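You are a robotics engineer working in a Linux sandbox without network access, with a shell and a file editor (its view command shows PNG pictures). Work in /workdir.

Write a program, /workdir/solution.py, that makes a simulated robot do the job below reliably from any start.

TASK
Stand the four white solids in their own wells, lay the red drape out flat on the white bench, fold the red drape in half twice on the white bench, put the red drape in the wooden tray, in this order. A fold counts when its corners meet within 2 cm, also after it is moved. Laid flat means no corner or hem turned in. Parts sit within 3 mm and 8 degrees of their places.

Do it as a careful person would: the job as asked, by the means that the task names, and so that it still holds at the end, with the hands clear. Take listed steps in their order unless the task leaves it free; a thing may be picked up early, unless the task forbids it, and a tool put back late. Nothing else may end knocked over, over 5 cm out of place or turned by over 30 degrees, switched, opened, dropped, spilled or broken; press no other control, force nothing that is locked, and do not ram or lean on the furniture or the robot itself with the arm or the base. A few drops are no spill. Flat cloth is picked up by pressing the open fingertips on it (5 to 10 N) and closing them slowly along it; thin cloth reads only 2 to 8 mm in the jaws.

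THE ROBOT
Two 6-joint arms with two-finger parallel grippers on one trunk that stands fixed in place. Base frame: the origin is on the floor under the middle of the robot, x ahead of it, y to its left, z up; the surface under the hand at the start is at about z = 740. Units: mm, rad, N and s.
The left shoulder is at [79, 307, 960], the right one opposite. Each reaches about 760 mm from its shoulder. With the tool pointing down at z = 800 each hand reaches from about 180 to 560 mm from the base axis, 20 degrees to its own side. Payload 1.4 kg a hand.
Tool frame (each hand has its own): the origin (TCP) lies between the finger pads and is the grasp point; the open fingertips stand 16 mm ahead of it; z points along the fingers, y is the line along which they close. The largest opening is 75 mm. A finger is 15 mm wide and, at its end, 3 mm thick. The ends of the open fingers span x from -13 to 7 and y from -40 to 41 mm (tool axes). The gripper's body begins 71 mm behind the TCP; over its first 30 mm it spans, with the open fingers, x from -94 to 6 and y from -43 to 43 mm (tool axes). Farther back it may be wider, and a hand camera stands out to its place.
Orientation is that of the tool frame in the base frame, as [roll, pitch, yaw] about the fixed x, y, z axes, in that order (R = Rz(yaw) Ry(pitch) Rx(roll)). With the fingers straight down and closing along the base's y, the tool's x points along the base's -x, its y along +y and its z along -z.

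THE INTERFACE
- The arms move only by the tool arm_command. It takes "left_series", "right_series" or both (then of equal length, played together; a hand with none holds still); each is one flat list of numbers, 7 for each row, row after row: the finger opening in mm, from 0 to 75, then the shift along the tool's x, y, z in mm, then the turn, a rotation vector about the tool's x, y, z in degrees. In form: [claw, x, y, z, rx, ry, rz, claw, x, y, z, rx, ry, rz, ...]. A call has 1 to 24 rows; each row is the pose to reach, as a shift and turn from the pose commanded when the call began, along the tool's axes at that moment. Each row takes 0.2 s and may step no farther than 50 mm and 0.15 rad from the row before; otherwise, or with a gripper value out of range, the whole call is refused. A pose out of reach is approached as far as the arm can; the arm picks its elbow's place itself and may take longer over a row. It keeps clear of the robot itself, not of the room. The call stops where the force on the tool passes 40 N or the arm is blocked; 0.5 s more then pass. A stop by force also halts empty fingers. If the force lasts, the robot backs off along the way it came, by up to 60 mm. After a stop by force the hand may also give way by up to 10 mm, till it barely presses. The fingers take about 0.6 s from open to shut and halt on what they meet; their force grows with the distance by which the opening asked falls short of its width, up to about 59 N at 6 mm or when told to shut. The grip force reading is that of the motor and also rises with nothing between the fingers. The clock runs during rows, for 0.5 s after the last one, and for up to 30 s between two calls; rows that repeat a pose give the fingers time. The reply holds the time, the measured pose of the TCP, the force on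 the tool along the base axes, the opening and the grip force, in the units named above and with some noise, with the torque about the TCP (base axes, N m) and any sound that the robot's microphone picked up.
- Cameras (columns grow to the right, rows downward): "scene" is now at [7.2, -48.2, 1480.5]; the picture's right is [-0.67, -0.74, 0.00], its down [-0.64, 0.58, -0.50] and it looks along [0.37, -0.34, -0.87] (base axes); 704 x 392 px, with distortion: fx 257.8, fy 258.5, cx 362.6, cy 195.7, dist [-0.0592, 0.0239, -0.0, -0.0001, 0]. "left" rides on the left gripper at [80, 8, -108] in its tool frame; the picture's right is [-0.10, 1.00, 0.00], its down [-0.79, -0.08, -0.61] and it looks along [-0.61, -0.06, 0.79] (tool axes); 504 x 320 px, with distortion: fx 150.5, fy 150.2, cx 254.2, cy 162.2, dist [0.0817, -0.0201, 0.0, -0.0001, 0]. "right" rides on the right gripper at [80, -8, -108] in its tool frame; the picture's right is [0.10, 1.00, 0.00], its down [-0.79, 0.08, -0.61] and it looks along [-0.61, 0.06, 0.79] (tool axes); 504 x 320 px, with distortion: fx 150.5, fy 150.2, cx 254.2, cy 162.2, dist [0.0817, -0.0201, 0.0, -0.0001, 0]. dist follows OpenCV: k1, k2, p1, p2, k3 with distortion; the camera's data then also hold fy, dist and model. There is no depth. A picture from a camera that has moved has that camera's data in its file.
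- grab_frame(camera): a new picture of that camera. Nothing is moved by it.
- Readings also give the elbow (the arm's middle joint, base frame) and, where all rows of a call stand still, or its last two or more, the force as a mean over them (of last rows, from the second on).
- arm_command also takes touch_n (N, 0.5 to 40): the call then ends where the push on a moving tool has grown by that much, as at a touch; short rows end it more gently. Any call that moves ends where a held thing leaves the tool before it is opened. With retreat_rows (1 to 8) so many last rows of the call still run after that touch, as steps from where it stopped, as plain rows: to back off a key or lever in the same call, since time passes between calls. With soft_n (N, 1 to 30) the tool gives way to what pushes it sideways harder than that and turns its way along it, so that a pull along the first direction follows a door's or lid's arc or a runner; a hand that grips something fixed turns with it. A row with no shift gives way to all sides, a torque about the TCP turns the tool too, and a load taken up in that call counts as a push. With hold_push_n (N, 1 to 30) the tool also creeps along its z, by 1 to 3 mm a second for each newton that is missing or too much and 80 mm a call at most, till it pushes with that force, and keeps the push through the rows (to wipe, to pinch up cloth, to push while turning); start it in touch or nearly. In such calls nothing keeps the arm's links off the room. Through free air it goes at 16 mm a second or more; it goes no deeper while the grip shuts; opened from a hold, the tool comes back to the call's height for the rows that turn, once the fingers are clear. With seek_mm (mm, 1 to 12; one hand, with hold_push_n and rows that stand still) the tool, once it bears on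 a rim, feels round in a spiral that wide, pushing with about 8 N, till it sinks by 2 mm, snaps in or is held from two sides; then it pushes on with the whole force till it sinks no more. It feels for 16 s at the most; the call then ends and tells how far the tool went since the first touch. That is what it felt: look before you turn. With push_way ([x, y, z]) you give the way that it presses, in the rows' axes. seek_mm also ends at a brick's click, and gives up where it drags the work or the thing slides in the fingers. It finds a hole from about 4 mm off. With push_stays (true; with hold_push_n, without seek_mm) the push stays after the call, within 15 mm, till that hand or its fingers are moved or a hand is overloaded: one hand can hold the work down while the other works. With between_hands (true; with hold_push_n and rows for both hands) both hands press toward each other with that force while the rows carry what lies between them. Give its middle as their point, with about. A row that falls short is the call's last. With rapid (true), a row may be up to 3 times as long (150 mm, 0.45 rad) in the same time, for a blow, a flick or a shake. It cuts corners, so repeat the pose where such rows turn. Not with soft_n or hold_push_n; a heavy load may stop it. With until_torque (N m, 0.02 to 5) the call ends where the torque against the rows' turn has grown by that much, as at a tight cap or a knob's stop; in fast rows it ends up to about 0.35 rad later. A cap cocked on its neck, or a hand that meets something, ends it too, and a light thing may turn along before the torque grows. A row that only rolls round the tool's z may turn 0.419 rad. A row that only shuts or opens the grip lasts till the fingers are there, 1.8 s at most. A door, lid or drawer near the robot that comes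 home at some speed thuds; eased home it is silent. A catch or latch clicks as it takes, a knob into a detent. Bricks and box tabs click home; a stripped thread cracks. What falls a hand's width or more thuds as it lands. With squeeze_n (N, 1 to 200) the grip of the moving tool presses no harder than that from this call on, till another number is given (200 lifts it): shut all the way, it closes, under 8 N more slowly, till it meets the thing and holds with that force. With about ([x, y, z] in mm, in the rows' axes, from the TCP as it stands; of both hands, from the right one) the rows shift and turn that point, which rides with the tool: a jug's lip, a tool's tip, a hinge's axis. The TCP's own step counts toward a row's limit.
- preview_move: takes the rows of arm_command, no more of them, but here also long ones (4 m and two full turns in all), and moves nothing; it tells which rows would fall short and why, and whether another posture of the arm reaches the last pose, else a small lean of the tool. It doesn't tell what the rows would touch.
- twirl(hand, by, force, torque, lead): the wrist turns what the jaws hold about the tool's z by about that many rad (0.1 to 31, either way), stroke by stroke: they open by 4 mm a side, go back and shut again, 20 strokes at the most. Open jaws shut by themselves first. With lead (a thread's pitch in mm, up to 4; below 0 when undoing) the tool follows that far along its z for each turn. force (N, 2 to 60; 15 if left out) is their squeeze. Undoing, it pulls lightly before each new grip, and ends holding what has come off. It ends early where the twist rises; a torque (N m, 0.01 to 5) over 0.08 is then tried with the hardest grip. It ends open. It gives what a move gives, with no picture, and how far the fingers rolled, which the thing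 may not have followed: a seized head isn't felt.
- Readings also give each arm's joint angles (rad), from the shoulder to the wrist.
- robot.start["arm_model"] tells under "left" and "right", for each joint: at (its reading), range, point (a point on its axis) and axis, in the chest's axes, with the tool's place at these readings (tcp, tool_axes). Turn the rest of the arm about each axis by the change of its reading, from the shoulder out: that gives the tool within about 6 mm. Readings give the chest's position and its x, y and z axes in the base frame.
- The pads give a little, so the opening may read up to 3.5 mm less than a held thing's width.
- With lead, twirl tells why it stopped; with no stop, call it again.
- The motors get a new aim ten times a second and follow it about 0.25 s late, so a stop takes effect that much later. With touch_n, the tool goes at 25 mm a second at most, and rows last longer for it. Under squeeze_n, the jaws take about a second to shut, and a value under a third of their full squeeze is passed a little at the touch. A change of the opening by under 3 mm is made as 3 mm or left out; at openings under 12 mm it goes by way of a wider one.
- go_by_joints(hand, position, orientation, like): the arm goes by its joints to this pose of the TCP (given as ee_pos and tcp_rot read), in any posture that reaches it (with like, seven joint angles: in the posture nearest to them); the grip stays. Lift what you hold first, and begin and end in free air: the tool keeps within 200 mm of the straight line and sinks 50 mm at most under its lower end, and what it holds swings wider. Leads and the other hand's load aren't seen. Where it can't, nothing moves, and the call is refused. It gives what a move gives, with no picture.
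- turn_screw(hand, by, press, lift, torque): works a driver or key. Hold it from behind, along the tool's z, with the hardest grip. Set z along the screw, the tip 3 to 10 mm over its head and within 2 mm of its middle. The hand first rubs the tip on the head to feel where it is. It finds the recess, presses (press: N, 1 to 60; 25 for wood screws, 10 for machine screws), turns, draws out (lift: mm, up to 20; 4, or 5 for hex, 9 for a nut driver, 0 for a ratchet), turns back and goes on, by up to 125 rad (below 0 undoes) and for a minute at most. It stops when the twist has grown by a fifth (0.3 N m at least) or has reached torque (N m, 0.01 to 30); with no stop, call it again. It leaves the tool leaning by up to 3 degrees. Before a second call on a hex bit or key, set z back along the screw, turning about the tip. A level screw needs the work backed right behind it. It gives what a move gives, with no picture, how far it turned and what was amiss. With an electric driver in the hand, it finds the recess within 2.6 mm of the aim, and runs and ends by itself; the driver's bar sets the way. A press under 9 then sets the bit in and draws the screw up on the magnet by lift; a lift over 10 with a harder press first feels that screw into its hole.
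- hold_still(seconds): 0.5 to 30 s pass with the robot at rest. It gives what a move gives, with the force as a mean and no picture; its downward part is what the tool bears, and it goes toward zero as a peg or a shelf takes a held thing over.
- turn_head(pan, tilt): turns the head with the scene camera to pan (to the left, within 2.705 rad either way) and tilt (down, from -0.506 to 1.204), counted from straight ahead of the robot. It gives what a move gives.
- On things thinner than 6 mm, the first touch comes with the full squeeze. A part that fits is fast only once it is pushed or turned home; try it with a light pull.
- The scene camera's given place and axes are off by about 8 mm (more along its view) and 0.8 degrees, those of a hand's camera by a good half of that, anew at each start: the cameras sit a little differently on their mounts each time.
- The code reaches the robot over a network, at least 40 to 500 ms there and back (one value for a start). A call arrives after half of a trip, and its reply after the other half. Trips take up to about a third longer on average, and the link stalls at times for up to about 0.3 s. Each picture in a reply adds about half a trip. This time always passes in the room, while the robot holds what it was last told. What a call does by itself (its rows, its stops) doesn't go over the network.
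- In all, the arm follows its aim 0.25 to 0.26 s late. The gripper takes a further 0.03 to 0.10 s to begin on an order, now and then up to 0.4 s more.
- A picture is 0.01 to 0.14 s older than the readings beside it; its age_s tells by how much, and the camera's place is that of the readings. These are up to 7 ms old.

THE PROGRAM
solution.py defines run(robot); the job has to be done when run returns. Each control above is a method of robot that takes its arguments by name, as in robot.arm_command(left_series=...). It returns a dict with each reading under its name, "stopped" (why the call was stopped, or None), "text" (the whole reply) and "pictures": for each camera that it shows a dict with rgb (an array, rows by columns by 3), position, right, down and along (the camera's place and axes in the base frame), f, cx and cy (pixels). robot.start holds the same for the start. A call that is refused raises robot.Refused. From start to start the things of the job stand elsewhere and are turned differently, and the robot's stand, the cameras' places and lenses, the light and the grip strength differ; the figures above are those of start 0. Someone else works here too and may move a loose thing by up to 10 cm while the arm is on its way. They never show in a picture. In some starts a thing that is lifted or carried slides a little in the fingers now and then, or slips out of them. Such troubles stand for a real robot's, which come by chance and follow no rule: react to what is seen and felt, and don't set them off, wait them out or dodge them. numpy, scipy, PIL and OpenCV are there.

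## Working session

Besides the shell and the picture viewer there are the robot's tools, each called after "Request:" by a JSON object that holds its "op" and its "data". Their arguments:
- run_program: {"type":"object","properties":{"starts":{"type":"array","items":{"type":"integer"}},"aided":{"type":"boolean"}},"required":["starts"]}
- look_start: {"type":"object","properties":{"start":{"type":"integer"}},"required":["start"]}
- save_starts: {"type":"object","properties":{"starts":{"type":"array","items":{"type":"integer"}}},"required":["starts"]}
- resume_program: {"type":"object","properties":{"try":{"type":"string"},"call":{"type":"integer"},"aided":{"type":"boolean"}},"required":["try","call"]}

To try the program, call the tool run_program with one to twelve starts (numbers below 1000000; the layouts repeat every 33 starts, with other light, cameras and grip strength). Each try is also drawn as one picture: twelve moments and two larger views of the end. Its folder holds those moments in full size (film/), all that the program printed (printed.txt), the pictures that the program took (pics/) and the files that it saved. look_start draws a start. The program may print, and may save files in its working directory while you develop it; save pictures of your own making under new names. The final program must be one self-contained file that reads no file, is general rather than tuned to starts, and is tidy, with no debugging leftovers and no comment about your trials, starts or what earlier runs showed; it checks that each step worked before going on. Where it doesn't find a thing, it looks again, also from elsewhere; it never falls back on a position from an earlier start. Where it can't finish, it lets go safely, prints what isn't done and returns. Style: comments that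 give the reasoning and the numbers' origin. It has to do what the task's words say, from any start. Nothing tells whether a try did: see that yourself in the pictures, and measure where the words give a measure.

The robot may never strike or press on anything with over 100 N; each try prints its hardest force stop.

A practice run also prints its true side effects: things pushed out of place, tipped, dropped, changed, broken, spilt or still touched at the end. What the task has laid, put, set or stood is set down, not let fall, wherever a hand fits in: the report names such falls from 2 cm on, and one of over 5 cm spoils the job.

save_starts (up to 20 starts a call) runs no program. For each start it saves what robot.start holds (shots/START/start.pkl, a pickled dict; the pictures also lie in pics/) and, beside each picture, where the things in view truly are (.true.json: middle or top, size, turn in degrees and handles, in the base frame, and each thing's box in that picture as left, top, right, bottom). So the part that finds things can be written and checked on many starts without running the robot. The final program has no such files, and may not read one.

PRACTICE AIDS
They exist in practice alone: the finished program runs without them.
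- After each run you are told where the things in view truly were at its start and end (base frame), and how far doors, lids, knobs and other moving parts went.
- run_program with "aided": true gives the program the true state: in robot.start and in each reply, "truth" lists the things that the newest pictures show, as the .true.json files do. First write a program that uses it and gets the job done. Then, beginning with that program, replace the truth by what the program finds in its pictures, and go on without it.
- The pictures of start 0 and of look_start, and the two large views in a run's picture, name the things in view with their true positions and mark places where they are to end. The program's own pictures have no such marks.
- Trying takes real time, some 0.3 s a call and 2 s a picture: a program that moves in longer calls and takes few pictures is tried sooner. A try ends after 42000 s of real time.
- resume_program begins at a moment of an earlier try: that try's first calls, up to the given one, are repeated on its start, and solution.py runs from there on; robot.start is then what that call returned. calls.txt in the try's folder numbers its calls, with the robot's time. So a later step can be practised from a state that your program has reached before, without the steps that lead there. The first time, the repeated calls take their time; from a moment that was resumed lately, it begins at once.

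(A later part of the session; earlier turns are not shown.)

```bash
cd /workdir; cat src/75_hands.py
```

```text
# -------------------------------------------------------- handling the drape

FINGERTIP = np.array([0.0, 0.0, TIP])
TIP_HALF = 7.0  # half the length of a fingertip's end
PRESS = 7.0  # N
DRAW = 30.0  # how far a hem that has been set down is drawn on
EMPTY = 0.6  # shut fingers read 0 mm, with one layer between them 1.4 mm or more


class Pinch:
    """Where the two fingertips come down: the inner one on the cloth, where it stays, and the
    outer one on the bench beside it, from where it shoves the edge against the other."""

    span = 58.0
    tipped = 0.033  # rad; the outer finger stands 2 mm lower, so that no edge gets under it
    drift = 0.5     # the share of the span by which the hand moves as it shuts

    def __init__(self, inner, way, merit=0.0):
        self.inner, self.way, self.merit = at_height(inner, BENCH_Z), way, merit
        self.p, self.outer = self.inner - self.span / 2 * way, self.inner - self.span * way
        self.yaw = heading(way) + np.pi / 2


class Pleat(Pinch):
    """A pinch with both fingertips on the cloth.

    The cloth keeps the crease of a pinch, so that an edge stays turned in after it.
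    A pleat, though, can be drawn flat again by the fingers that made it.
    """

    span, tipped = 64.0, 0.0
    margin = 16.0  # from the hems to the outer fingertip, which may land 8 mm off
    depth = span + margin


class DrawnPleat(Pleat):
    """The fingers open wider than they began, to draw the pleat taut."""

    span = 74.0


class ShortPleat(Pleat):
    """For a corner of which little lies bare."""

    span, depth = 52.0, 66.0


class MiddlePleat(Pleat):
    """A pleat that both fingers gather alike, so that its ridge forms midway."""

    span, drift = 48.0, 0.0


class Dab(Pinch):
    """Shut fingertips that only press on the cloth."""

    span, tipped = 0.0, 0.0


class Spread(Dab):
    """Open fingertips that only press on the cloth."""

    span = 74.0


class Pat(Dab):
    """Fingertips that press on a corner side by side."""

    span = 22.0


def hem_pleats(left, right):
    """Pleats at both ends of a hem, as seen from outside the cloth."""
    along = unit(right - left)
    inward = np.cross(UP, along)
    return [Pleat(end + Pleat.margin * way + Pleat.depth * inward, inward) for end, way in ((left, along), (right, -along))]


def middle_pleats(left, right):
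    """Pleats at both ends of a line along which the drape is to be lifted."""
    along = unit(right - left)
    away = np.cross(UP, along)
    return [MiddlePleat(end + Pleat.margin * way + MiddlePleat.span / 2 * away, away)
            for end, way in ((left, along), (right, -along))]


SKEWS = np.radians(np.arange(-45, 46, 15))
BITE = 30.0


def tip_pinches(point, hems, across):
    """Ways to pinch a tip of the cloth; it hangs best from fingers that close across the lifted edge."""
    middle = unit(hems[0] + hems[1])
    # From here on the cloth is wide enough for a fingertip that is a few millimetres off.
    base = point + min(14 / norm(np.cross(middle, hems[0])), 30) * middle
    return [Pinch(base + BITE * way, way, 0.2 * way @ across) for way in (rz(skew) @ middle for skew in SKEWS)]


def corner_pleats(point, hems, across):
    """Ways to pleat a true corner, so far from its tip that the cloth's weight opens the crease again."""
    lifted, side = sorted(hems, key=lambda hem: hem @ across)
    outer = point + Pleat.margin * lifted + (ShortPleat.depth - ShortPleat.span) * side
    return [ShortPleat(outer + ShortPleat.span * way, way, way @ side - 0.6)
            for way in (unit(side + share * lifted) for share in (0.0, 0.25, 0.55, 1.0))]


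class Grip:
    """A way for an arm to stand on a pinch."""

    def __init__(self, arm, pinch, yaw, lean):
        self.arm, self.pinch, self.yaw, self.lean = arm, pinch, yaw, lean
        self.R = turn_matrix(pinch.tipped * np.cross(pinch.way, UP)) @ tool_turn(yaw, lean)
        self.facing = np.sign(self.R[:, 1] @ pinch.way)  # which of the fingers is the inner one
        self.merit = pinch.merit - 0.3 * lean ** 2
        self.q = arm.joints(*self.pose())

    def pose(self, height=0.0, shut=False):
        """The tool's pose with the lowest corners of its fingertips so high over the bench."""
        lowest = FINGERTIP - [TIP_HALF * np.clip(8 * self.R[2, 0], -1, 1), 0, 0]
        middle = self.pinch.p + shut * self.pinch.drift * self.pinch.span * self.pinch.way - self.R @ FINGERTIP
        return at_height(middle, BENCH_Z + height - self.R[2] @ lowest), self.R


def resampled(points, count):
    """So many points at even steps along a broken line, its first point left out."""
    return spread_over(points, count, np.cumsum(np.append(0, norm(np.diff(points, axis=0)) + 1e-6)))


def give_way(wishes, tilts, obstacles=()):
    """Tilt hands about their fingertips ({arm: (place, turn)}) no more than reach, obstacles and each other demand.

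    The search begins at tilts, a rotation vector for each hand. Gives the new
    tilts, the joint angles by hand, and by how much the worst margin falls short.
    """
    def poses(x):
        turns = [turn_matrix(tilt) @ R for tilt, (_, R) in zip(x.reshape(-1, 3), wishes.values())]
        return {arm: (tip - R @ FINGERTIP, R) for R, (arm, (tip, _)) in zip(turns, wishes.items())}

    def joints(x):
        return {arm.hand: arm.joints(*pose) for arm, pose in poses(x).items()}

    def lacks(x):
        margins = [arm.leeways(*pose) - 0.1 for arm, pose in poses(x).items()]
        for p, R in poses(x).values():
            balls = OPEN_HAND[BEHIND_FINGERS]
            margins += [[(thing.gap(p + balls[:, :3] @ R.T) - balls[:, 3] - 12).min() / 100] for thing in obstacles]
        if len(wishes) == 2:
            margins.append([(arms_gap(**joints(x)) - ARMS_APART) / 150])
        return np.maximum(-np.concatenate(margins), 0)

    def residuals(x):
        # A twist about the vertical wrinkles the cloth more than a tilt does.
        return np.concatenate([x * np.tile([1, 1, 1.5], len(wishes)), 0.7 * (x - tilts), 15 * lacks(x)])

    if tilts.any() or lacks(tilts).any():
        tilts = least_squares(lambda x: residuals(x - 1), tilts + 1, diff_step=2e-3, ftol=1e-2, xtol=1e-3,
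                              x_scale=0.1, max_nfev=25).x.round(3) - 1
    return tilts, joints(tilts), lacks(tilts).max()


def openings(grips):
    return {grip.arm: grip.pinch.span for grip in grips}


def fingertips(pose):
    return pose[0] + pose[1] @ FINGERTIP


class Hands:
    """Pinching, carrying and releasing cloth."""

    def __init__(self, cell):
        self.cell = cell
        self.held = {}     # the grip of each arm that holds cloth
        self.bearing = {}  # the turn that is wished for its hand
        self.tilt = {}     # and how that has given way
        self.landed = {}   # where its inner finger truly came down

    def obstacles(self, tray):
        """What the hands must keep clear of; of the tray, only its walls."""
        walls = [TRAY_WALL.at(tray.place(136 * level(side)), tray.R @ rz(side)) for side in np.arange(4) * np.pi / 2]
        return walls + [thing for thing in self.cell.obstacles(but=SHEET) if thing is not self.cell.tray]

    def grips(self, arm, pinches, tray=None):
        """The grips of an arm on any of the pinches that are within its reach, the best first."""
        grips, obstacles, balls = [], self.obstacles(tray or self.cell.tray), hand_balls(pinches[0].span)
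        balls = balls[balls[:, 2] < 0]  # the fingertips are meant to touch the bench
        pinches = [pinch for pinch in pinches if min(
            thing.gap(np.linspace(pinch.outer, pinch.inner, 4) + 6 * UP).min() for thing in obstacles) > 15]
        for pinch, flip in itertools.product(pinches, (0, np.pi)):
            azimuth = heading(pinch.p - arm.shoulder)
            for lean in LEANS:
                grip = Grip(arm, pinch, azimuth + wrap(pinch.yaw + flip - azimuth), lean)
                ease = self.cell.ease(arm, *grip.pose(), balls, obstacles)
                grip.merit += min(ease, 0.45) - 0.03 * abs(grip.yaw - azimuth)
                grips += [grip] * bool(ease > 0.05)
        return sorted(grips, key=lambda grip: -grip.merit)

    def pair(self, for_left, for_right, suits=bool):
        """The best grips of both hands, on their choices of pinches, that keep the arms apart, or None."""
        lefts = list(filter(suits, self.grips(self.cell.left, for_left)))
        pairs = itertools.product(lefts, lefts and filter(suits, self.grips(self.cell.right, for_right)))
        for pair in sorted(pairs, key=lambda pair: -pair[0].merit - pair[1].merit)[:8000]:
            if (arms_gap(pair[0].q, pair[1].q) > ARMS_APART
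                    and arms_gap(*(grip.arm.joints(*grip.pose(LIFT)) for grip in pair)) > ARMS_APART):
                return pair
        return None

    def hem_pair(self, ends, goals):
        """Grips on the ends of a hem with which it can be set down again at goals, or None."""
        landings = {(arm, grip.facing) for arm, pleat in zip(self.cell.arms, hem_pleats(*goals))
                    for grip in self.grips(arm, [pleat])}
        return self.pair(*zip(hem_pleats(*ends)), lambda grip: (grip.arm, grip.facing) in landings)

    def hover(self, grips):
        self.cell.travel_all({grip.arm: grip.pose(LIFT) for grip in grips}, claw=openings(grips), rest=0)
        self.cell.play({grip.arm: grip.arm.line(*grip.pose(40), 20) for grip in grips})

    def approach(self, grips, outline):
        """Bring the hands over their pinches, and see that the drape still lies as in outline."""
        cell = self.cell
        self.hover(grips)
        shares = [outline.agreement(cell.look(grip.arm), grip.pinch.p) for grip in grips]
        for grip, share in zip(grips, shares): print("   agreement %.2f" % share, grip.arm.hand, grip.pinch.inner[:2], np.degrees([grip.yaw, grip.lean]).round(), "%.2f" % grip.merit, type(grip.pinch).__name__)  # dev
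        if min(shares) < 0.75:
            # Glare can hide the cloth's colour from a hand's camera, so the head has the last word.
            view = cell.glance()
            if min(outline.agreement(view, grip.pinch.p) for grip in grips) < 0.88:
                raise Moved("the drape no longer lies where it was seen")
            self.hover(grips)

    def press(self, grips, force):
        """Set the fingertips down and press them on."""
        cell, arms = self.cell, [grip.arm for grip in grips]
        cell.play({grip.arm: grip.arm.line(*grip.pose(30), 20, rows=3) for grip in grips}, claw=openings(grips))
        cell.settle(arms, tries=2)
        cell.play({grip.arm: grip.arm.line(*grip.pose(8), 6) for grip in grips}, rest=0)
        if any(arm.pose[0][2] > arm.goal[0][2] + 13 for arm in arms):
            raise Moved("a finger has landed on something")
        if grips[0].pinch.drift == 0: print("   hover", *[arm.pose[0] - arm.goal[0] for arm in arms])  # dev
        cell.play({grip.arm: grip.arm.line(*grip.pose(), rows=4) for grip in grips}, push=-force * UP)
        for grip in grips:
            self.bearing[grip.arm], self.tilt[grip.arm] = grip.R, np.zeros(3)

    def press_exactly(self, grips, force):
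        """Press, and step again till the fingertips stand right along the line on which they close."""
        self.press(grips, force)
        aims = {grip: grip.pose()[0] for grip in grips}
        for _ in range(4):
            misses = {grip: (grip.pinch.p - fingertips(grip.arm.pose)) @ grip.pinch.way for grip in grips}
            print("   misses", np.array(list(misses.values())))  # dev
            off = [grip for grip in grips if abs(misses[grip]) > 2]
            if not off:
                return
            for grip in off:
                aims[grip] += 0.8 * misses[grip] * grip.pinch.way
            self.cell.play({grip.arm: grip.arm.line(grip.arm.goal[0] + 14 * UP, rows=2) for grip in off}, rest=0)
            self.cell.play({grip.arm: grip.arm.line(aims[grip] + 8 * UP, rows=2) for grip in off}, rest=0)
            self.cell.play({grip.arm: grip.arm.line(aims[grip], rows=4) for grip in off}, push=-force * UP)

    def pinch(self, grips, rows=10):
        """Press the open fingertips down, close them slowly and lift them a little."""
        cell, arms = self.cell, [grip.arm for grip in grips]
        self.press(grips, PRESS)
        for arm in arms: print("   pressed", arm.hand, arm.pose[0] - arm.goal[0], arm.force)  # dev
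        for grip in grips:
            self.held[grip.arm] = grip
            self.landed[grip.arm] = at_height(fingertips(grip.arm.pose) + grip.pinch.inner - grip.pinch.p, BENCH_Z)
        cell.play({grip.arm: grip.arm.line(*grip.pose(shut=True), rows=rows) for grip in grips},
                  push=-PRESS * UP, claw=0.0)
        for arm in arms: print("   shut", arm.hand, arm.pose[0] - arm.goal[0], arm.force)  # dev
        cell.play({grip.arm: grip.arm.line(*grip.pose(15, shut=True), 7) for grip in grips})
        print("   widths", [arm.width for arm in arms], "call", SPY[0].calls)  # dev

    def take(self, grips, outline):
        self.approach(grips, outline)
        self.pinch(grips)
        if any(grip.arm.width < EMPTY for grip in grips):
            raise Moved("the fingers got no cloth")

    def carry(self, ways, turn=np.eye(3), step=25.0, **options):
        """Take the fingertips along broken lines ({arm: points}) while the hands turn by a matrix, or by one each.

        Cloth doesn't mind a twist, so the hands give way as far as the arms need it.
        """
        lines = [[fingertips(arm.goal), *points] for arm, points in ways.items()]
        vectors = {arm: turn_vector(turn[arm] if isinstance(turn, dict) else turn) for arm in ways}
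        count = int(max(*150 * norm(list(vectors.values())),
                        *(norm(np.diff(line, axis=0)).sum() for line in lines)) / step) + 1
        tilts, rows = np.concatenate([self.tilt[arm] for arm in ways]), []
        worst = 0  # dev
        for t, *places in zip(np.arange(1, count + 1) / count, *(resampled(line, count) for line in lines)):
            near = [thing for thing in self.cell.obstacles(but=SHEET) if thing.gap(np.array(places)).min() < 180]
            tilts, joints, lack = give_way({arm: (p, turn_matrix(t * vectors[arm]) @ self.bearing[arm])
                                            for arm, p in zip(ways, places)}, tilts, near)
            worst = max(worst, lack)  # dev
            if lack > 0.2:
                print("   lack %.2f" % lack, places, np.degrees(tilts).round())  # dev
                raise Failed("the hands cannot carry the drape that way")
            rows.append(joints)
        if worst > 0.02 or abs(tilts).max() > 0.5: print("   lack %.2f" % worst, np.degrees(tilts).round())  # dev
        for arm, tilt in zip(ways, tilts.reshape(-1, 3)):
            self.tilt[arm], self.bearing[arm] = tilt, turn_matrix(vectors[arm]) @ self.bearing[arm]
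        self.cell.play({arm: [row[arm.hand] for row in rows] for arm in ways}, **options)
        if any(arm.claw == 0 and arm.width < EMPTY for arm in self.held):
            raise Failed("the drape has slipped from the fingers")

    def slide_plan(self, start, end, turn):
        """The best grips at both ends of a slide, during which the hand turns, or None."""
        plans = []
        for arm, way in itertools.product(self.cell.arms, np.arange(4) * np.pi / 4):
            ends = [self.grips(arm, [Spread(p + Spread.span / 2 * level(yaw), level(yaw))])
                    for p, yaw in ((start, way), (end, way + turn))]
            plans += [(a.merit + b.merit, a, b) for a, b in itertools.product(*ends) if abs(b.yaw - a.yaw - turn) < 1]
        return max(plans, key=first)[1:] if plans else None

    def slide(self, outline, start, end):
        """Press two spread fingertips on the folded drape and take it along the bench from one grip to another."""
        self.approach([start], outline)
        self.press([start], 4)
        count = int(max(norm(end.pinch.p - start.pinch.p) / 12, abs(end.yaw - start.yaw) / 0.08)) + 2
        knots = spread_over([(grip.yaw, grip.lean, *grip.pinch.p) for grip in (start, end)], count)
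        rows = [Grip(start.arm, Dab(p, level(yaw + np.pi / 2)), yaw, lean).q for yaw, lean, *p in knots]
        self.cell.play({start.arm: rows}, push=-3 * UP)
        print("   slid", start.arm.pose[0] - start.arm.goal[0], start.arm.force, np.degrees(turn_vector(start.arm.pose[1] @ start.arm.goal[1].T)))  # dev
        self.cell.move(start.arm, start.arm.goal[0] + LIFT * UP, step=12, rest=0)

    def pat(self, corners, out):
        """Press the creases out of corners ({arm: (place, way along the hem)}), working outward to the hem."""
        grips = [grip for arm, (p, along) in corners.items()
                 for grip in self.grips(arm, [Pat(p - 60 * out + (7 + Pat.span) * along, along)])[:1]]
        if grips:
            self.hover(grips)
            self.cell.play({grip.arm: grip.arm.line(*grip.pose(12), 10) for grip in grips})
            self.cell.settle([grip.arm for grip in grips], tries=2)
            # The arms are so soft that aiming 7 mm into the bench presses with about 4 N.
            steps = [far * out + z * UP for far in (20, 36, 52) for z in (12, 4, -7, -7, 4, 12)] + [52 * out + 40 * UP]
            self.cell.play({grip.arm: [grip.arm.joints(grip.pose()[0] + step, grip.R) for step in steps] for grip in grips})
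            for grip in grips: show(self.cell.look(grip.arm), [], "patted")  # dev
            self.cell.play({grip.arm: grip.arm.line(*grip.pose(LIFT)) for grip in grips}, rest=0)

    def raise_both(self, height, rest=2):
        self.carry({arm: [fingertips(arm.goal) + height * UP] for arm in self.cell.arms}, step=16, rest=rest)

    def stroke(self, outline, start, end):
        """Hold the drape down with one hand and stroke over it with the other; tells whether they reach."""
        cell, way = self.cell, unit(end - start)

        def combs(places):
            return [Dab(p, rz(skew) @ way, -0.1 * abs(skew)) for p in places for skew in SKEWS]

        def kind(grip):
            return grip.pinch.yaw, grip.facing, grip.lean

        holds = combs(start - np.outer((180, 220, 260), way))
        for arm, other in itertools.permutations(sorted(cell.arms, key=lambda arm: norm(end - arm.shoulder))):
            kinds, choices = set(map(kind, self.grips(arm, combs([end])))), {arm: combs([start]), other: holds}
            grips = holds and kinds and self.pair(choices[cell.left], choices[cell.right],
                                                  lambda grip: grip.arm is other or kind(grip) in kinds)
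            if grips:
                self.approach(grips, outline)
                self.press(grips, 1.5)
                cell.stay([other], 2, push=-9 * UP, rest=1)
                self.carry({arm: [fingertips(arm.goal) + end - start]}, step=10, push=-1.5 * UP)
                print("   stroked", *[(a.pose[0] - a.goal[0], a.force) for a in (arm, other)])  # dev
                self.carry({arm: [fingertips(arm.goal) + 25 * UP]}, rest=0)
                self.raise_both(LIFT, rest=0)
                return True
        return False

    def abreast(self, frame, span, *stations):
        """Ways for both hands, span apart, through stations (x, z) of a frame."""
        return {arm: [frame.place(np.array([x, side * span / 2, z])) for x, z in stations]
                for arm, side in zip(self.cell.arms, (1, -1))}

    def set_down(self, ends, station):
        """Lay the ends of a pleated hem at these places, coming through a station (so far short, so high).

        The hands land backward, which splays the hem out ahead of them. Then the
        fingertips are pressed down and opened as they go on, which draws the pleats out.
        """
        cell, along = self.cell, unit(ends[0] - ends[1])

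        def short(grip, by, height):
            p, R = grip.pose(height, shut=True)
            return p + by * grip.pinch.way, R

        pleats = []
        for arm, pleat in zip(cell.arms, hem_pleats(*ends)):
            taken = self.held[arm].pinch
            off = rz(pleat.yaw - taken.yaw) @ (self.landed[arm] - taken.inner)
            pleats.append([DrawnPleat(pleat.inner + off, pleat.way)])
        grips = self.pair(*pleats, lambda grip: grip.facing == self.held[grip.arm].facing)
        if not grips:
            raise Failed("the hem cannot be set down there")
        self.carry({grip.arm: [grip.pinch.inner + by * grip.pinch.way + z * UP for by, z in (station, (DRAW - 12, 48))]
                    for grip in grips}, step=20, rest=0)
        cell.play({grip.arm: grip.arm.line(*short(grip, DRAW - 14, 38), 12, rows=2) for grip in grips}, rest=0)
        cell.play({grip.arm: grip.arm.line(*short(grip, DRAW, 8), 8) for grip in grips})
        cell.play({grip.arm: grip.arm.line(*short(grip, DRAW, 0), rows=3) for grip in grips}, push=-5 * UP)
        print("   set", *[g.arm.pose[0] - g.arm.goal[0] for g in grips], np.degrees([g.lean for g in grips]))  # dev
        cell.play({grip.arm: grip.arm.line(grip.pose()[0] + side * 3 * along, rows=12)
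                   for grip, side in zip(grips, (1, -1))}, push=-4 * UP, claw=DrawnPleat.span)
        print("   opened", *[g.arm.pose[0] - g.arm.goal[0] for g in grips])  # dev
        cell.play({grip.arm: grip.arm.line(grip.arm.goal[0] + LIFT * UP, step=15) for grip in grips}, rest=0)
        self.held = {}

    def release(self, toward, opening=50.0, comb=()):
        """Open toward one side only, so that the finger that bears on the cloth doesn't drag it, and rise.

        The pinched hem stands up between the fingers and would topple back. To comb it flat,
        the fingertips first pass points that are given from where they are, with heights over the bench.
        """
        opened, ways, middle = {}, {}, np.mean([arm.goal[0] for arm in self.held], 0)
        for arm in self.held:
            p, R = arm.goal
            out = opening / 2 * R[:, 1] * np.sign(R[:, 1] @ (toward + 0.5 * unit(p - middle)))
            opened[arm] = [fingertips(arm.goal) + out + 2 * max(0.0, -out[2]) * UP]
            foot = at_height(opened[arm][0], BENCH_Z + abs(out[2]) + TIP_HALF * abs(R[2, 0]))
            ways[arm] = opened[arm] + [foot + point for point in comb]
        self.carry(opened, step=6, claw=opening)
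        self.carry({arm: way + [way[-1] + LIFT * UP] for arm, way in ways.items()}, step=10 if len(comb) else 20)
        self.held = {}

    def give_up(self, site):
        """After a mishap: lower what is still held onto the site, and get the hands clear."""
        cell = self.cell
        self.held = {arm: grip for arm, grip in self.held.items() if arm.claw == 0 and arm.width > EMPTY}
        idle = [arm for arm in cell.arms if arm not in self.held]
        try:
            if idle:
                cell.let_go(idle, Pinch.span)
                cell.park(idle)
            if self.held:
                tips = {arm: fingertips(arm.goal) for arm in self.held}
                middle = np.mean(list(tips.values()), 0)
                # Cloth that hangs is drawn out over the site; cloth that lies is left there.
                way = [at_height(middle, BENCH_Z + 20)]
                if middle[2] > CLEAR_Z:
                    way = site.place(np.array([[-60, 0, middle[2] - BENCH_Z], [130, 0, 20]]))
                self.carry({arm: tip - middle + np.array(way) for arm, tip in tips.items()}, step=20)
                self.release(site.R[:, 0])
        except Failed as trouble:
            print(f"Letting go where the hands are: {trouble}.")
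            for arm in cell.arms:
                arm.claw = Pinch.span
            cell.back_off(cell.arms)
            self.held = {}

    def stretch(self, most):
        """Draw the hands apart till the cloth between them is taut; gives their distance."""
        left, right = arms = self.cell.arms
        while True:
            ends = [fingertips(arm.goal) for arm in arms]
            asked, span = norm(ends[0] - ends[1]), norm(fingertips(left.pose) - fingertips(right.pose))
            if asked - span > 14 or asked > most:
                print("   stretch %.0f %.0f" % (asked, span))  # dev
                return span
            out = 12 * unit(ends[0] - ends[1])
            self.carry({left: [ends[0] + out], right: [ends[1] - out]})
```

```bash
cd /workdir; cat src/80_spread.py src/88_stow.py src/90_job.py
```

```text
# ------------------------------------------------------- spreading the drape

ROUNDS = 45  # of laying and stroking together
BLUNT = 10.0  # blur alone rounds a corner off by up to so much
CORNER = 0.3
HANG = DRAPE - 28          # how much of the drape hangs from a pinched edge
PLEATED_HANG = DRAPE - 64  # and from a pleated hem


def near_hem(sheet):
    """The left and the right end of the side of a prism that faces the robot."""
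    return sheet.place(sheet.corners[1:3])


def is_whole(quad):
    """The cloth is springy, so whatever is turned in takes 20 mm or more from the outline."""
    return quad.outline.area > 0.945 * DRAPE ** 2 and quad.lengths.min() > DRAPE - 22 and quad.blunt.max() < BLUNT


def is_flat(quad):
    return is_whole(quad) and quad.waves.max() < 14 and abs(quad.out[0] @ quad.out[1] + quad.out[2] @ quad.out[3]) < 0.15


def is_hem(quad, side):
    return abs(quad.lengths[side] - DRAPE) < 45 and quad.waves[side] < 25


class Spreading:
    """The second step: from a heap to a flat square.

    Two tips of the outline are lifted, pulled apart and drawn over the bench, till a whole
    hem trails out. Then the drape is lifted by that hem and laid again.
    """

    def __init__(self, hands):
        self.cell, self.hands, self.site = hands.cell, hands, None
        self.by_hem = 0      # how often on end it has been laid by a hem
        self.last_held = []  # where the hands let go
        self.missed = []     # where they have got no hold since then
        self.stroked = []    # and the corners over which they have stroked

    def run(self):
        cell, hands = self.cell, self.hands
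        for _ in range(ROUNDS):
            view, site = cell.glance(), self.site
            self.site = clear_site(cell, site)
            quad = Quad(Outline(view if self.site is site else cell.glance()), self.site.yaw)
            drape("spread"); keep(cell, site=(self.site.p, self.site.R), by_hem=self.by_hem); show(quad.outline.view, [], "spread", [quad.outline.points])  # dev
            try:
                if self.smooth(quad):
                    continue
                if is_flat(quad):
                    return
                grips, turn, by_hem = self.choose(quad)
                self.missed += [grip.pinch.inner for grip in grips]
                self.take(grips, quad.outline)
                self.stroked, self.by_hem = [], by_hem * (self.by_hem + 1)
                self.lay(turn, by_hem) if len(grips) == 2 else self.trail(*grips)
                self.missed = []
            except Failed as trouble:
                print(f"Taking the drape anew: {trouble}.")
                hands.give_up(self.site)
        raise Failed("the drape would not lie flat")

    def smooth(self, quad):
        """Stroke along the near or the far hem over a corner that is turned in; tells whether that was done.

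        A stroke off the line of the threads would pull the square askew.
        """
        for side, corner in ((1, 1), (1, 2), (3, 3), (3, 0))[:4 if quad.outline.area > 0.88 * DRAPE ** 2 else 2]:
            blunt, way = max(quad.blunt[corner], BLUNT), unit(quad.corners[corner] - quad.middles[side])
            if (is_hem(quad, side) and corner not in self.stroked and blunt < 45
                    and (blunt > BLUNT or quad.lengths[side] < DRAPE - 14)):
                self.stroked.append(corner)
                p = quad.corners[corner] - (6 + 0.6 * blunt) * quad.out[side]
                if self.hands.stroke(quad.outline, p - (45 + 1.5 * blunt) * way, p + 10 * way):
                    return True
        return False

    def promise(self, tip):
        """A factor that makes a tip the less worth trying, the more often it has been tried in vain."""
        return 0.3 ** sum(norm(tip.p - p) < 60 for p in self.missed)

    def pairs(self, outline):
        """Pairs of tips, anticlockwise, by how likely they are to be the ends of one hem."""
        pairs = []
        for a, b in itertools.permutations(outline.tips(), 2):
            span, way = norm(b.p - a.p), unit(b.p - a.p)
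            edge = outline.run(a.index, (b.index - a.index) % len(outline.points) * OUTLINE_STEP)
            bulge = np.cross(edge - a.p, way)[:, 2]
            straight = 1 / (1 + (bulge.max() / 20) ** 2 + (bulge.min() / 40) ** 2)
            merit = (a.cornerness + 0.2) * (b.cornerness + 0.2) * straight * min(span / DRAPE, 2 - span / DRAPE) ** 2
            # The same grips would only give the same shape again.
            if self.last_held and cdist([a.p, b.p], self.last_held).min(1).max() < 70:
                merit *= 0.1 + 0.5 * a.cornerness * b.cornerness
            merit *= self.promise(a) * self.promise(b)
            if span > 170 and len(edge) < 0.55 * len(outline.points):
                pairs.append((merit * self.cell.chance.uniform(0.7, 1), a, b))
        return sorted(pairs, key=first, reverse=True)

    def turn(self, left, right):
        """The turn that lines two places up with the site."""
        return wrap(self.site.yaw + np.pi / 2 - heading(left - right))

    def tip_grips(self, left, right, across):
        return self.hands.pair(*((corner_pleats if CORNER < tip.cornerness else tip_pinches)(tip.p, tip.hems, across)
                                 for tip in (left, right)))

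    def choose(self, quad):
        """The grips for the next lay, the turn that lines them up with the site, and whether they hold a hem."""
        for grips, turn, by_hem in self.choices(quad):
            if grips and abs(turn) < 1.9:
                return grips, turn, by_hem
        raise Failed("no part of the drape is within reach")

    def choices(self, quad):
        hands, outline, pairs = self.hands, quad.outline, self.pairs(quad.outline)[:12]
        if outline.area < 0.38 * DRAPE ** 2 and len(self.missed) < 4 and not self.last_held:
            # A gathered square keeps its hems round the outside, so the heap's front is about one hem.
            back, leftward = self.cell.bench.R.T[:2]
            a, b = outline.end(leftward - back), outline.end(-leftward - 0.2 * back)
            a.cornerness, b.cornerness = 1.0, 0.0
            yield self.tip_grips(a, b, back), self.turn(a.p, b.p), False
        if self.by_hem < 1 + 2 * is_whole(quad):
            for _, a, b in pairs:
                if abs(norm(b.p - a.p) - DRAPE) < 25 and min(a.cornerness, b.cornerness) * self.promise(a) > 0.02:
                    yield hands.hem_pair((a.p, b.p), near_hem(self.site)), self.turn(a.p, b.p), True
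        if is_hem(quad, 1) and outline.area > 0.6 * DRAPE ** 2 and len(self.missed) < 6:
            # Turning the drape over brings up what is tucked under; it is held clear of its corners for that.
            ends = outline.points[cdist(quad.corners[1:3] - 100 * quad.out[1], outline.points).argmin(1)]
            yield hands.pair(*zip(middle_pleats(*ends))), self.turn(*ends), False
        best = 0.0, None, 0.0
        for merit, a, b in pairs:
            across = np.cross(UP, unit(b.p - a.p))
            for left, right in ((a, b), (b, a)):
                turn = self.turn(left.p, right.p)
                grips = merit > best[0] and abs(turn) < 1.9 and self.tip_grips(left, right, across)
                if grips:
                    # Fingers that close along the lifted edge curl the hems beside it.
                    share = np.prod([0.3 + 0.7 * (grip.pinch.way @ across) ** 4 for grip in grips])
                    print("  pair %.3f %.2f" % (merit, share), [(t.p[:2].round().tolist(), round(float(t.cornerness), 2), is_corner(t.p)) for t in (left, right)])  # dev
                    best = max(best, (merit * share * (1 - 0.15 * turn ** 2), grips, turn), key=first)
        yield *best[1:], False
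        for tip in sorted(outline.tips(), reverse=True,
                          key=lambda tip: self.promise(tip) * (tip.cornerness + self.cell.chance.uniform(0, 0.5))):
            yield hands.grips(self.cell.nearest_arm(tip.p), tip_pinches(tip.p, tip.hems, np.zeros(3)))[:1], 0.0, False

    def take(self, grips, outline):
        """Pinch; a hand that gets nothing tries again farther in, as a raised tip looks farther out than it is."""
        hands = self.hands
        hands.approach(grips, outline)
        hands.pinch(grips)
        for grip in grips:
            if grip.arm.width < EMPTY:
                deeper = type(grip.pinch)(grip.pinch.inner + 15 * grip.pinch.way, grip.pinch.way)
                hands.pinch([Grip(grip.arm, deeper, grip.yaw, grip.lean)])
                if grip.arm.width < EMPTY:
                    raise Moved("the fingers got no cloth")

    def lay(self, turn, pleated):
        """Lift the drape clear, pull it taut and draw it over the bench.

        A pleated hem is drawn toward the robot, so that it lands with the same face up. Anything
        else is drawn away, so that the free corners come to lie near, where they are easy to pleat.
        """
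        cell, hands, site = self.cell, self.hands, self.site
        hang, span = PLEATED_HANG if pleated else HANG, norm(fingertips(cell.left.pose) - fingertips(cell.right.pose))
        hands.raise_both(120, rest=0)
        hands.carry(hands.abreast(site, span, (40 if pleated else -40, hang + 45)), rz(turn), step=35)
        span = hands.stretch(560)
        hands.carry(hands.abreast(site, span, (200 if pleated else -190, hang + 22)), rest=6)
        if pleated:
            hands.set_down(near_hem(site), (hang - 47, hang - 20))
        else:
            hands.carry(hands.abreast(site, min(span, DRAPE), (-130, hang - 20), (115, 45), (130, 25)), step=28)
            hands.release(site.R[:, 0])
        self.last_held = [at_height(fingertips(arm.goal), BENCH_Z) for arm in cell.arms]

    def trail(self, grip):
        """With one hand, string the drape out across the site, where both hands get at it."""
        side, self.last_held = -SIDE[grip.arm.hand], []
        way = self.site.place(np.array([[0, -60 * side, HANG], [0, 170 * side, 20]]))
        self.hands.carry({grip.arm: [fingertips(grip.arm.goal) + 200 * UP, *way]}, step=20)
        self.hands.release(side * self.site.R[:, 1])
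# --------------------------------------------------------- stowing the drape

EDGE_BITE = 34.0  # from the packet's edge to the inner finger
OVER_RIM = 65.0   # held so high, the drooping ends of the packet's edge clear the tray's 28 mm rim
STOW_TILT = 40.0
PACKET = Prism("drape", 4, HALF, 0.1)  # its x axis points to the last fold


def spine_pinch(middle, out):
    """The pinch for the last fold, which alone wraps all four layers."""
    return Pinch(middle - EDGE_BITE * out, -out)


class Stowing:
    """The last step: the packet is drawn over the tray's rim by its last fold; hung up, it would collapse.

    It only keeps its shape if it is drawn straight, so it is first slid to face the tray.
    """

    def __init__(self, hands, spine):
        self.cell, self.hands, self.spine = hands.cell, hands, spine

    @staticmethod
    def entry(tray, way):
        """The tray's axis that is nearest to a way, and where the fingers end on it."""
        axis = level(heading(way) + wrap(tray.yaw - heading(way), np.pi / 2))
        return axis, at_height(tray.p + 72 * axis, BENCH_Z)

    def grip(self, pinch, tray):
        """The best grip with which a hand also gets to the far side of the tray, or None."""
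        axis, end = self.entry(tray, -pinch.way)
        turn = wrap(heading(axis) - heading(-pinch.way))
        return max((grip for arm in self.cell.arms for grip in self.hands.grips(arm, [pinch], tray) if any(
            arm.leeway(end + 35 * UP, tool_turn(grip.yaw + turn, grip.lean + more)) > 0.06 for more in (0, 0.3, -0.3))),
            key=lambda grip: grip.merit - norm(end - grip.arm.shoulder) / 2000, default=None)

    def berth(self, quad, tray):
        """The best place beside the tray from which to draw the packet in, or None."""
        def cost(packet):
            return (crowding(self.cell, packet, tray) + norm(packet.p - quad.p) / 150
                    + abs(wrap(packet.yaw - heading(quad.out[3]))) / 2 + abs((packet.p - tray.p) @ packet.R[:, 1]) / 40)

        packets = [PACKET.at(at_height(tray.p + R @ [-297, aside, 0], BENCH_Z), R)
                   for R in (rz(tray.yaw + k * np.pi / 2) for k in range(4)) for aside in (0, 25, -25, 50, -50)]
        for packet in sorted(packets, key=cost):
            way = [packet.at(packet.p + t * (quad.p - packet.p)) for t in (0.3, 0.6)]
            if (crowding(self.cell, packet, tray) < 6 and all(room_round(p, [tray, self.cell.holder]) > 20 for p in way)
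                    and self.grip(spine_pinch(packet.place(HALF / 2 * level(0)), packet.R[:, 0]), tray)):
                return packet
        return None

    def line_up(self, quad):
        """Shift the tray, or else the packet, if they aren't yet placed for the pull; tells whether that was done."""
        cell, view = self.cell, quad.outline.view
        goal = nearest_place(cell, cell.tray, 330, lambda tray: (
            sample(view.open, view.project(tray.place(0.9 * tray.corners))).all() and self.berth(quad, tray)))
        if not goal:
            raise Failed("no hand can draw the drape into the tray")
        if norm(goal.p - cell.tray.p) > 12:
            cell.shift(cell.tray, goal)
            return True
        berth = self.berth(quad, goal)
        turn, (ahead, aside, _) = wrap(berth.yaw - heading(quad.out[3])), (quad.p - berth.p) @ berth.R
        print("   berth", berth.p[:2], "turn %.0f ahead %.0f aside %.0f" % (np.degrees(turn), ahead, aside))  # dev
        if abs(turn) < 0.2 and -100 < ahead < 14 and abs(aside) < 35:
            return False
        plan = self.hands.slide_plan(quad.p, berth.p, turn)
        if not plan:
            raise Failed("no hand can turn the folded drape to the tray")
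        self.hands.slide(quad.outline, *plan)
        self.spine = berth.R[:, 0]
        return True

    def pull(self, quad):
        cell, hands = self.cell, self.hands
        grip = self.grip(spine_pinch(quad.middles[3], quad.out[3]), cell.tray)
        if not grip:
            raise Failed("no hand can draw the drape into the tray")
        hands.take([grip], quad.outline)
        cell.refind(cell.tray, cell.look())
        layers(quad.out[3])  # dev
        start, (axis, end) = grip.pinch.inner, self.entry(cell.tray, quad.out[3])
        turn, far = rz(heading(axis) - heading(quad.out[3])), (end - start) @ axis
        if far > 100:
            hands.carry({grip.arm: [start + 25 * axis + OVER_RIM * UP]}, tilted(axis, STOW_TILT) @ turn, step=12, rest=0)
            # The packet trails the hand, so that makes for the tray's axis early.
            hands.carry({grip.arm: [end - by * axis + OVER_RIM * UP for by in (far / 2, 45)]}, step=14, rest=0)
        layers(axis)  # dev
        hands.carry({grip.arm: [end + 20 * UP]}, step=12)
        cell.settle([grip.arm])
        layers(axis)  # dev
        hands.release(axis, 30, [15 * axis + 18 * UP])
        self.spine = axis

    def run(self):
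        cell = self.cell
        for _ in range(8):
            quad = Quad(Outline(cell.glance()), heading(self.spine))
            beyond = abs((quad.outline.points - cell.tray.p) @ cell.tray.R)[:, :2].max(1)
            show(quad.outline.view, [cell.tray], "stow"); drape("stow"); layers(self.spine); print("   beyond %.0f" % beyond.max()); keep(cell, site=(SHEET.p, SHEET.R), yaw=heading(-self.spine))  # dev
            if beyond.max() < 130:
                return
            if beyond.min() < 130 or not self.line_up(quad):
                self.pull(quad)
        raise Failed("the drape would not lie within the tray")
# -------------------------------------------------------------------- the job

STEPS = ["stand the solids in their wells", "lay the drape out flat", "fold the drape twice",
         "put the drape in the tray"]
ATTEMPTS = 3


class Job:
    """The steps in their order, each begun again when it goes wrong."""

    def __init__(self, robot):
        self.cell = Cell(robot)
        self.hands = Hands(self.cell)
        self.seating, self.spreading = Seating(self.cell), Spreading(self.hands)
        self.done = 0  # how many of the steps

    def persist(self, step):
        """Run a step, and again as long as it fails before it has disturbed the drape."""
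        for _ in range(3):
            try:
                return step()
            except Moved as trouble:
                print(f"Looking again: {trouble}.")
                self.hands.give_up(self.spreading.site)
        raise Failed("the drape could not be gripped")

    def drape(self):
        for _ in range(ATTEMPTS):
            self.done = 1
            self.spreading.run()
            try:
                self.done, folding = 2, Folding(self.hands, self.spreading.site)
                self.persist(folding.first)
                stowing = Stowing(self.hands, self.persist(folding.second))
                self.done = 3
                self.persist(stowing.run)
                self.done = 4
                return
            except Failed as trouble:
                print(f"Laying the drape out again: {trouble}.")
                self.hands.give_up(self.spreading.site)
        raise Failed("the drape did not come out right in any attempt")

    def work(self):
        self.cell.survey()
        self.seating.run()
        print("SEATED call", SPY[0].calls, "real %.0f" % (time.time() - T0)); keep(self.cell)  # dev
        self.drape()

    def free_hands(self):
        """After a step has been given up: let go of what is still held, and stand clear."""
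        if any(arm.claw == 0 for arm in self.cell.arms):
            self.hands.give_up(self.spreading.site)
        self.cell.park(self.cell.arms)

    def put_back(self, thing):
        """Slide the tray or the holder back to where it stood."""
        cell, home = self.cell, self.cell.homes.get(thing and thing.name)
        if home:
            cell.glance()
            if norm(thing.p - home.p) > 30 or abs(wrap(thing.yaw - home.yaw)) > 0.3:
                cell.shift(thing, home)
                if thing is cell.holder and self.done:
                    self.seating.finish()

    def run(self):
        cell = self.cell
        for part in (self.work, self.free_hands, lambda: self.put_back(cell.tray),
                     lambda: self.put_back(cell.holder), self.free_hands):
            try:
                part()
            except (Failed, cell.robot.Refused) as trouble:
                print(f"Giving this up: {trouble}.")
                print(traceback.format_exc())  # dev
        print("Not done: " + "; ".join(STEPS[self.done:]) + "." if self.done < len(STEPS) else "All steps are done.")


def run(robot):
    Job(robot).run()
```

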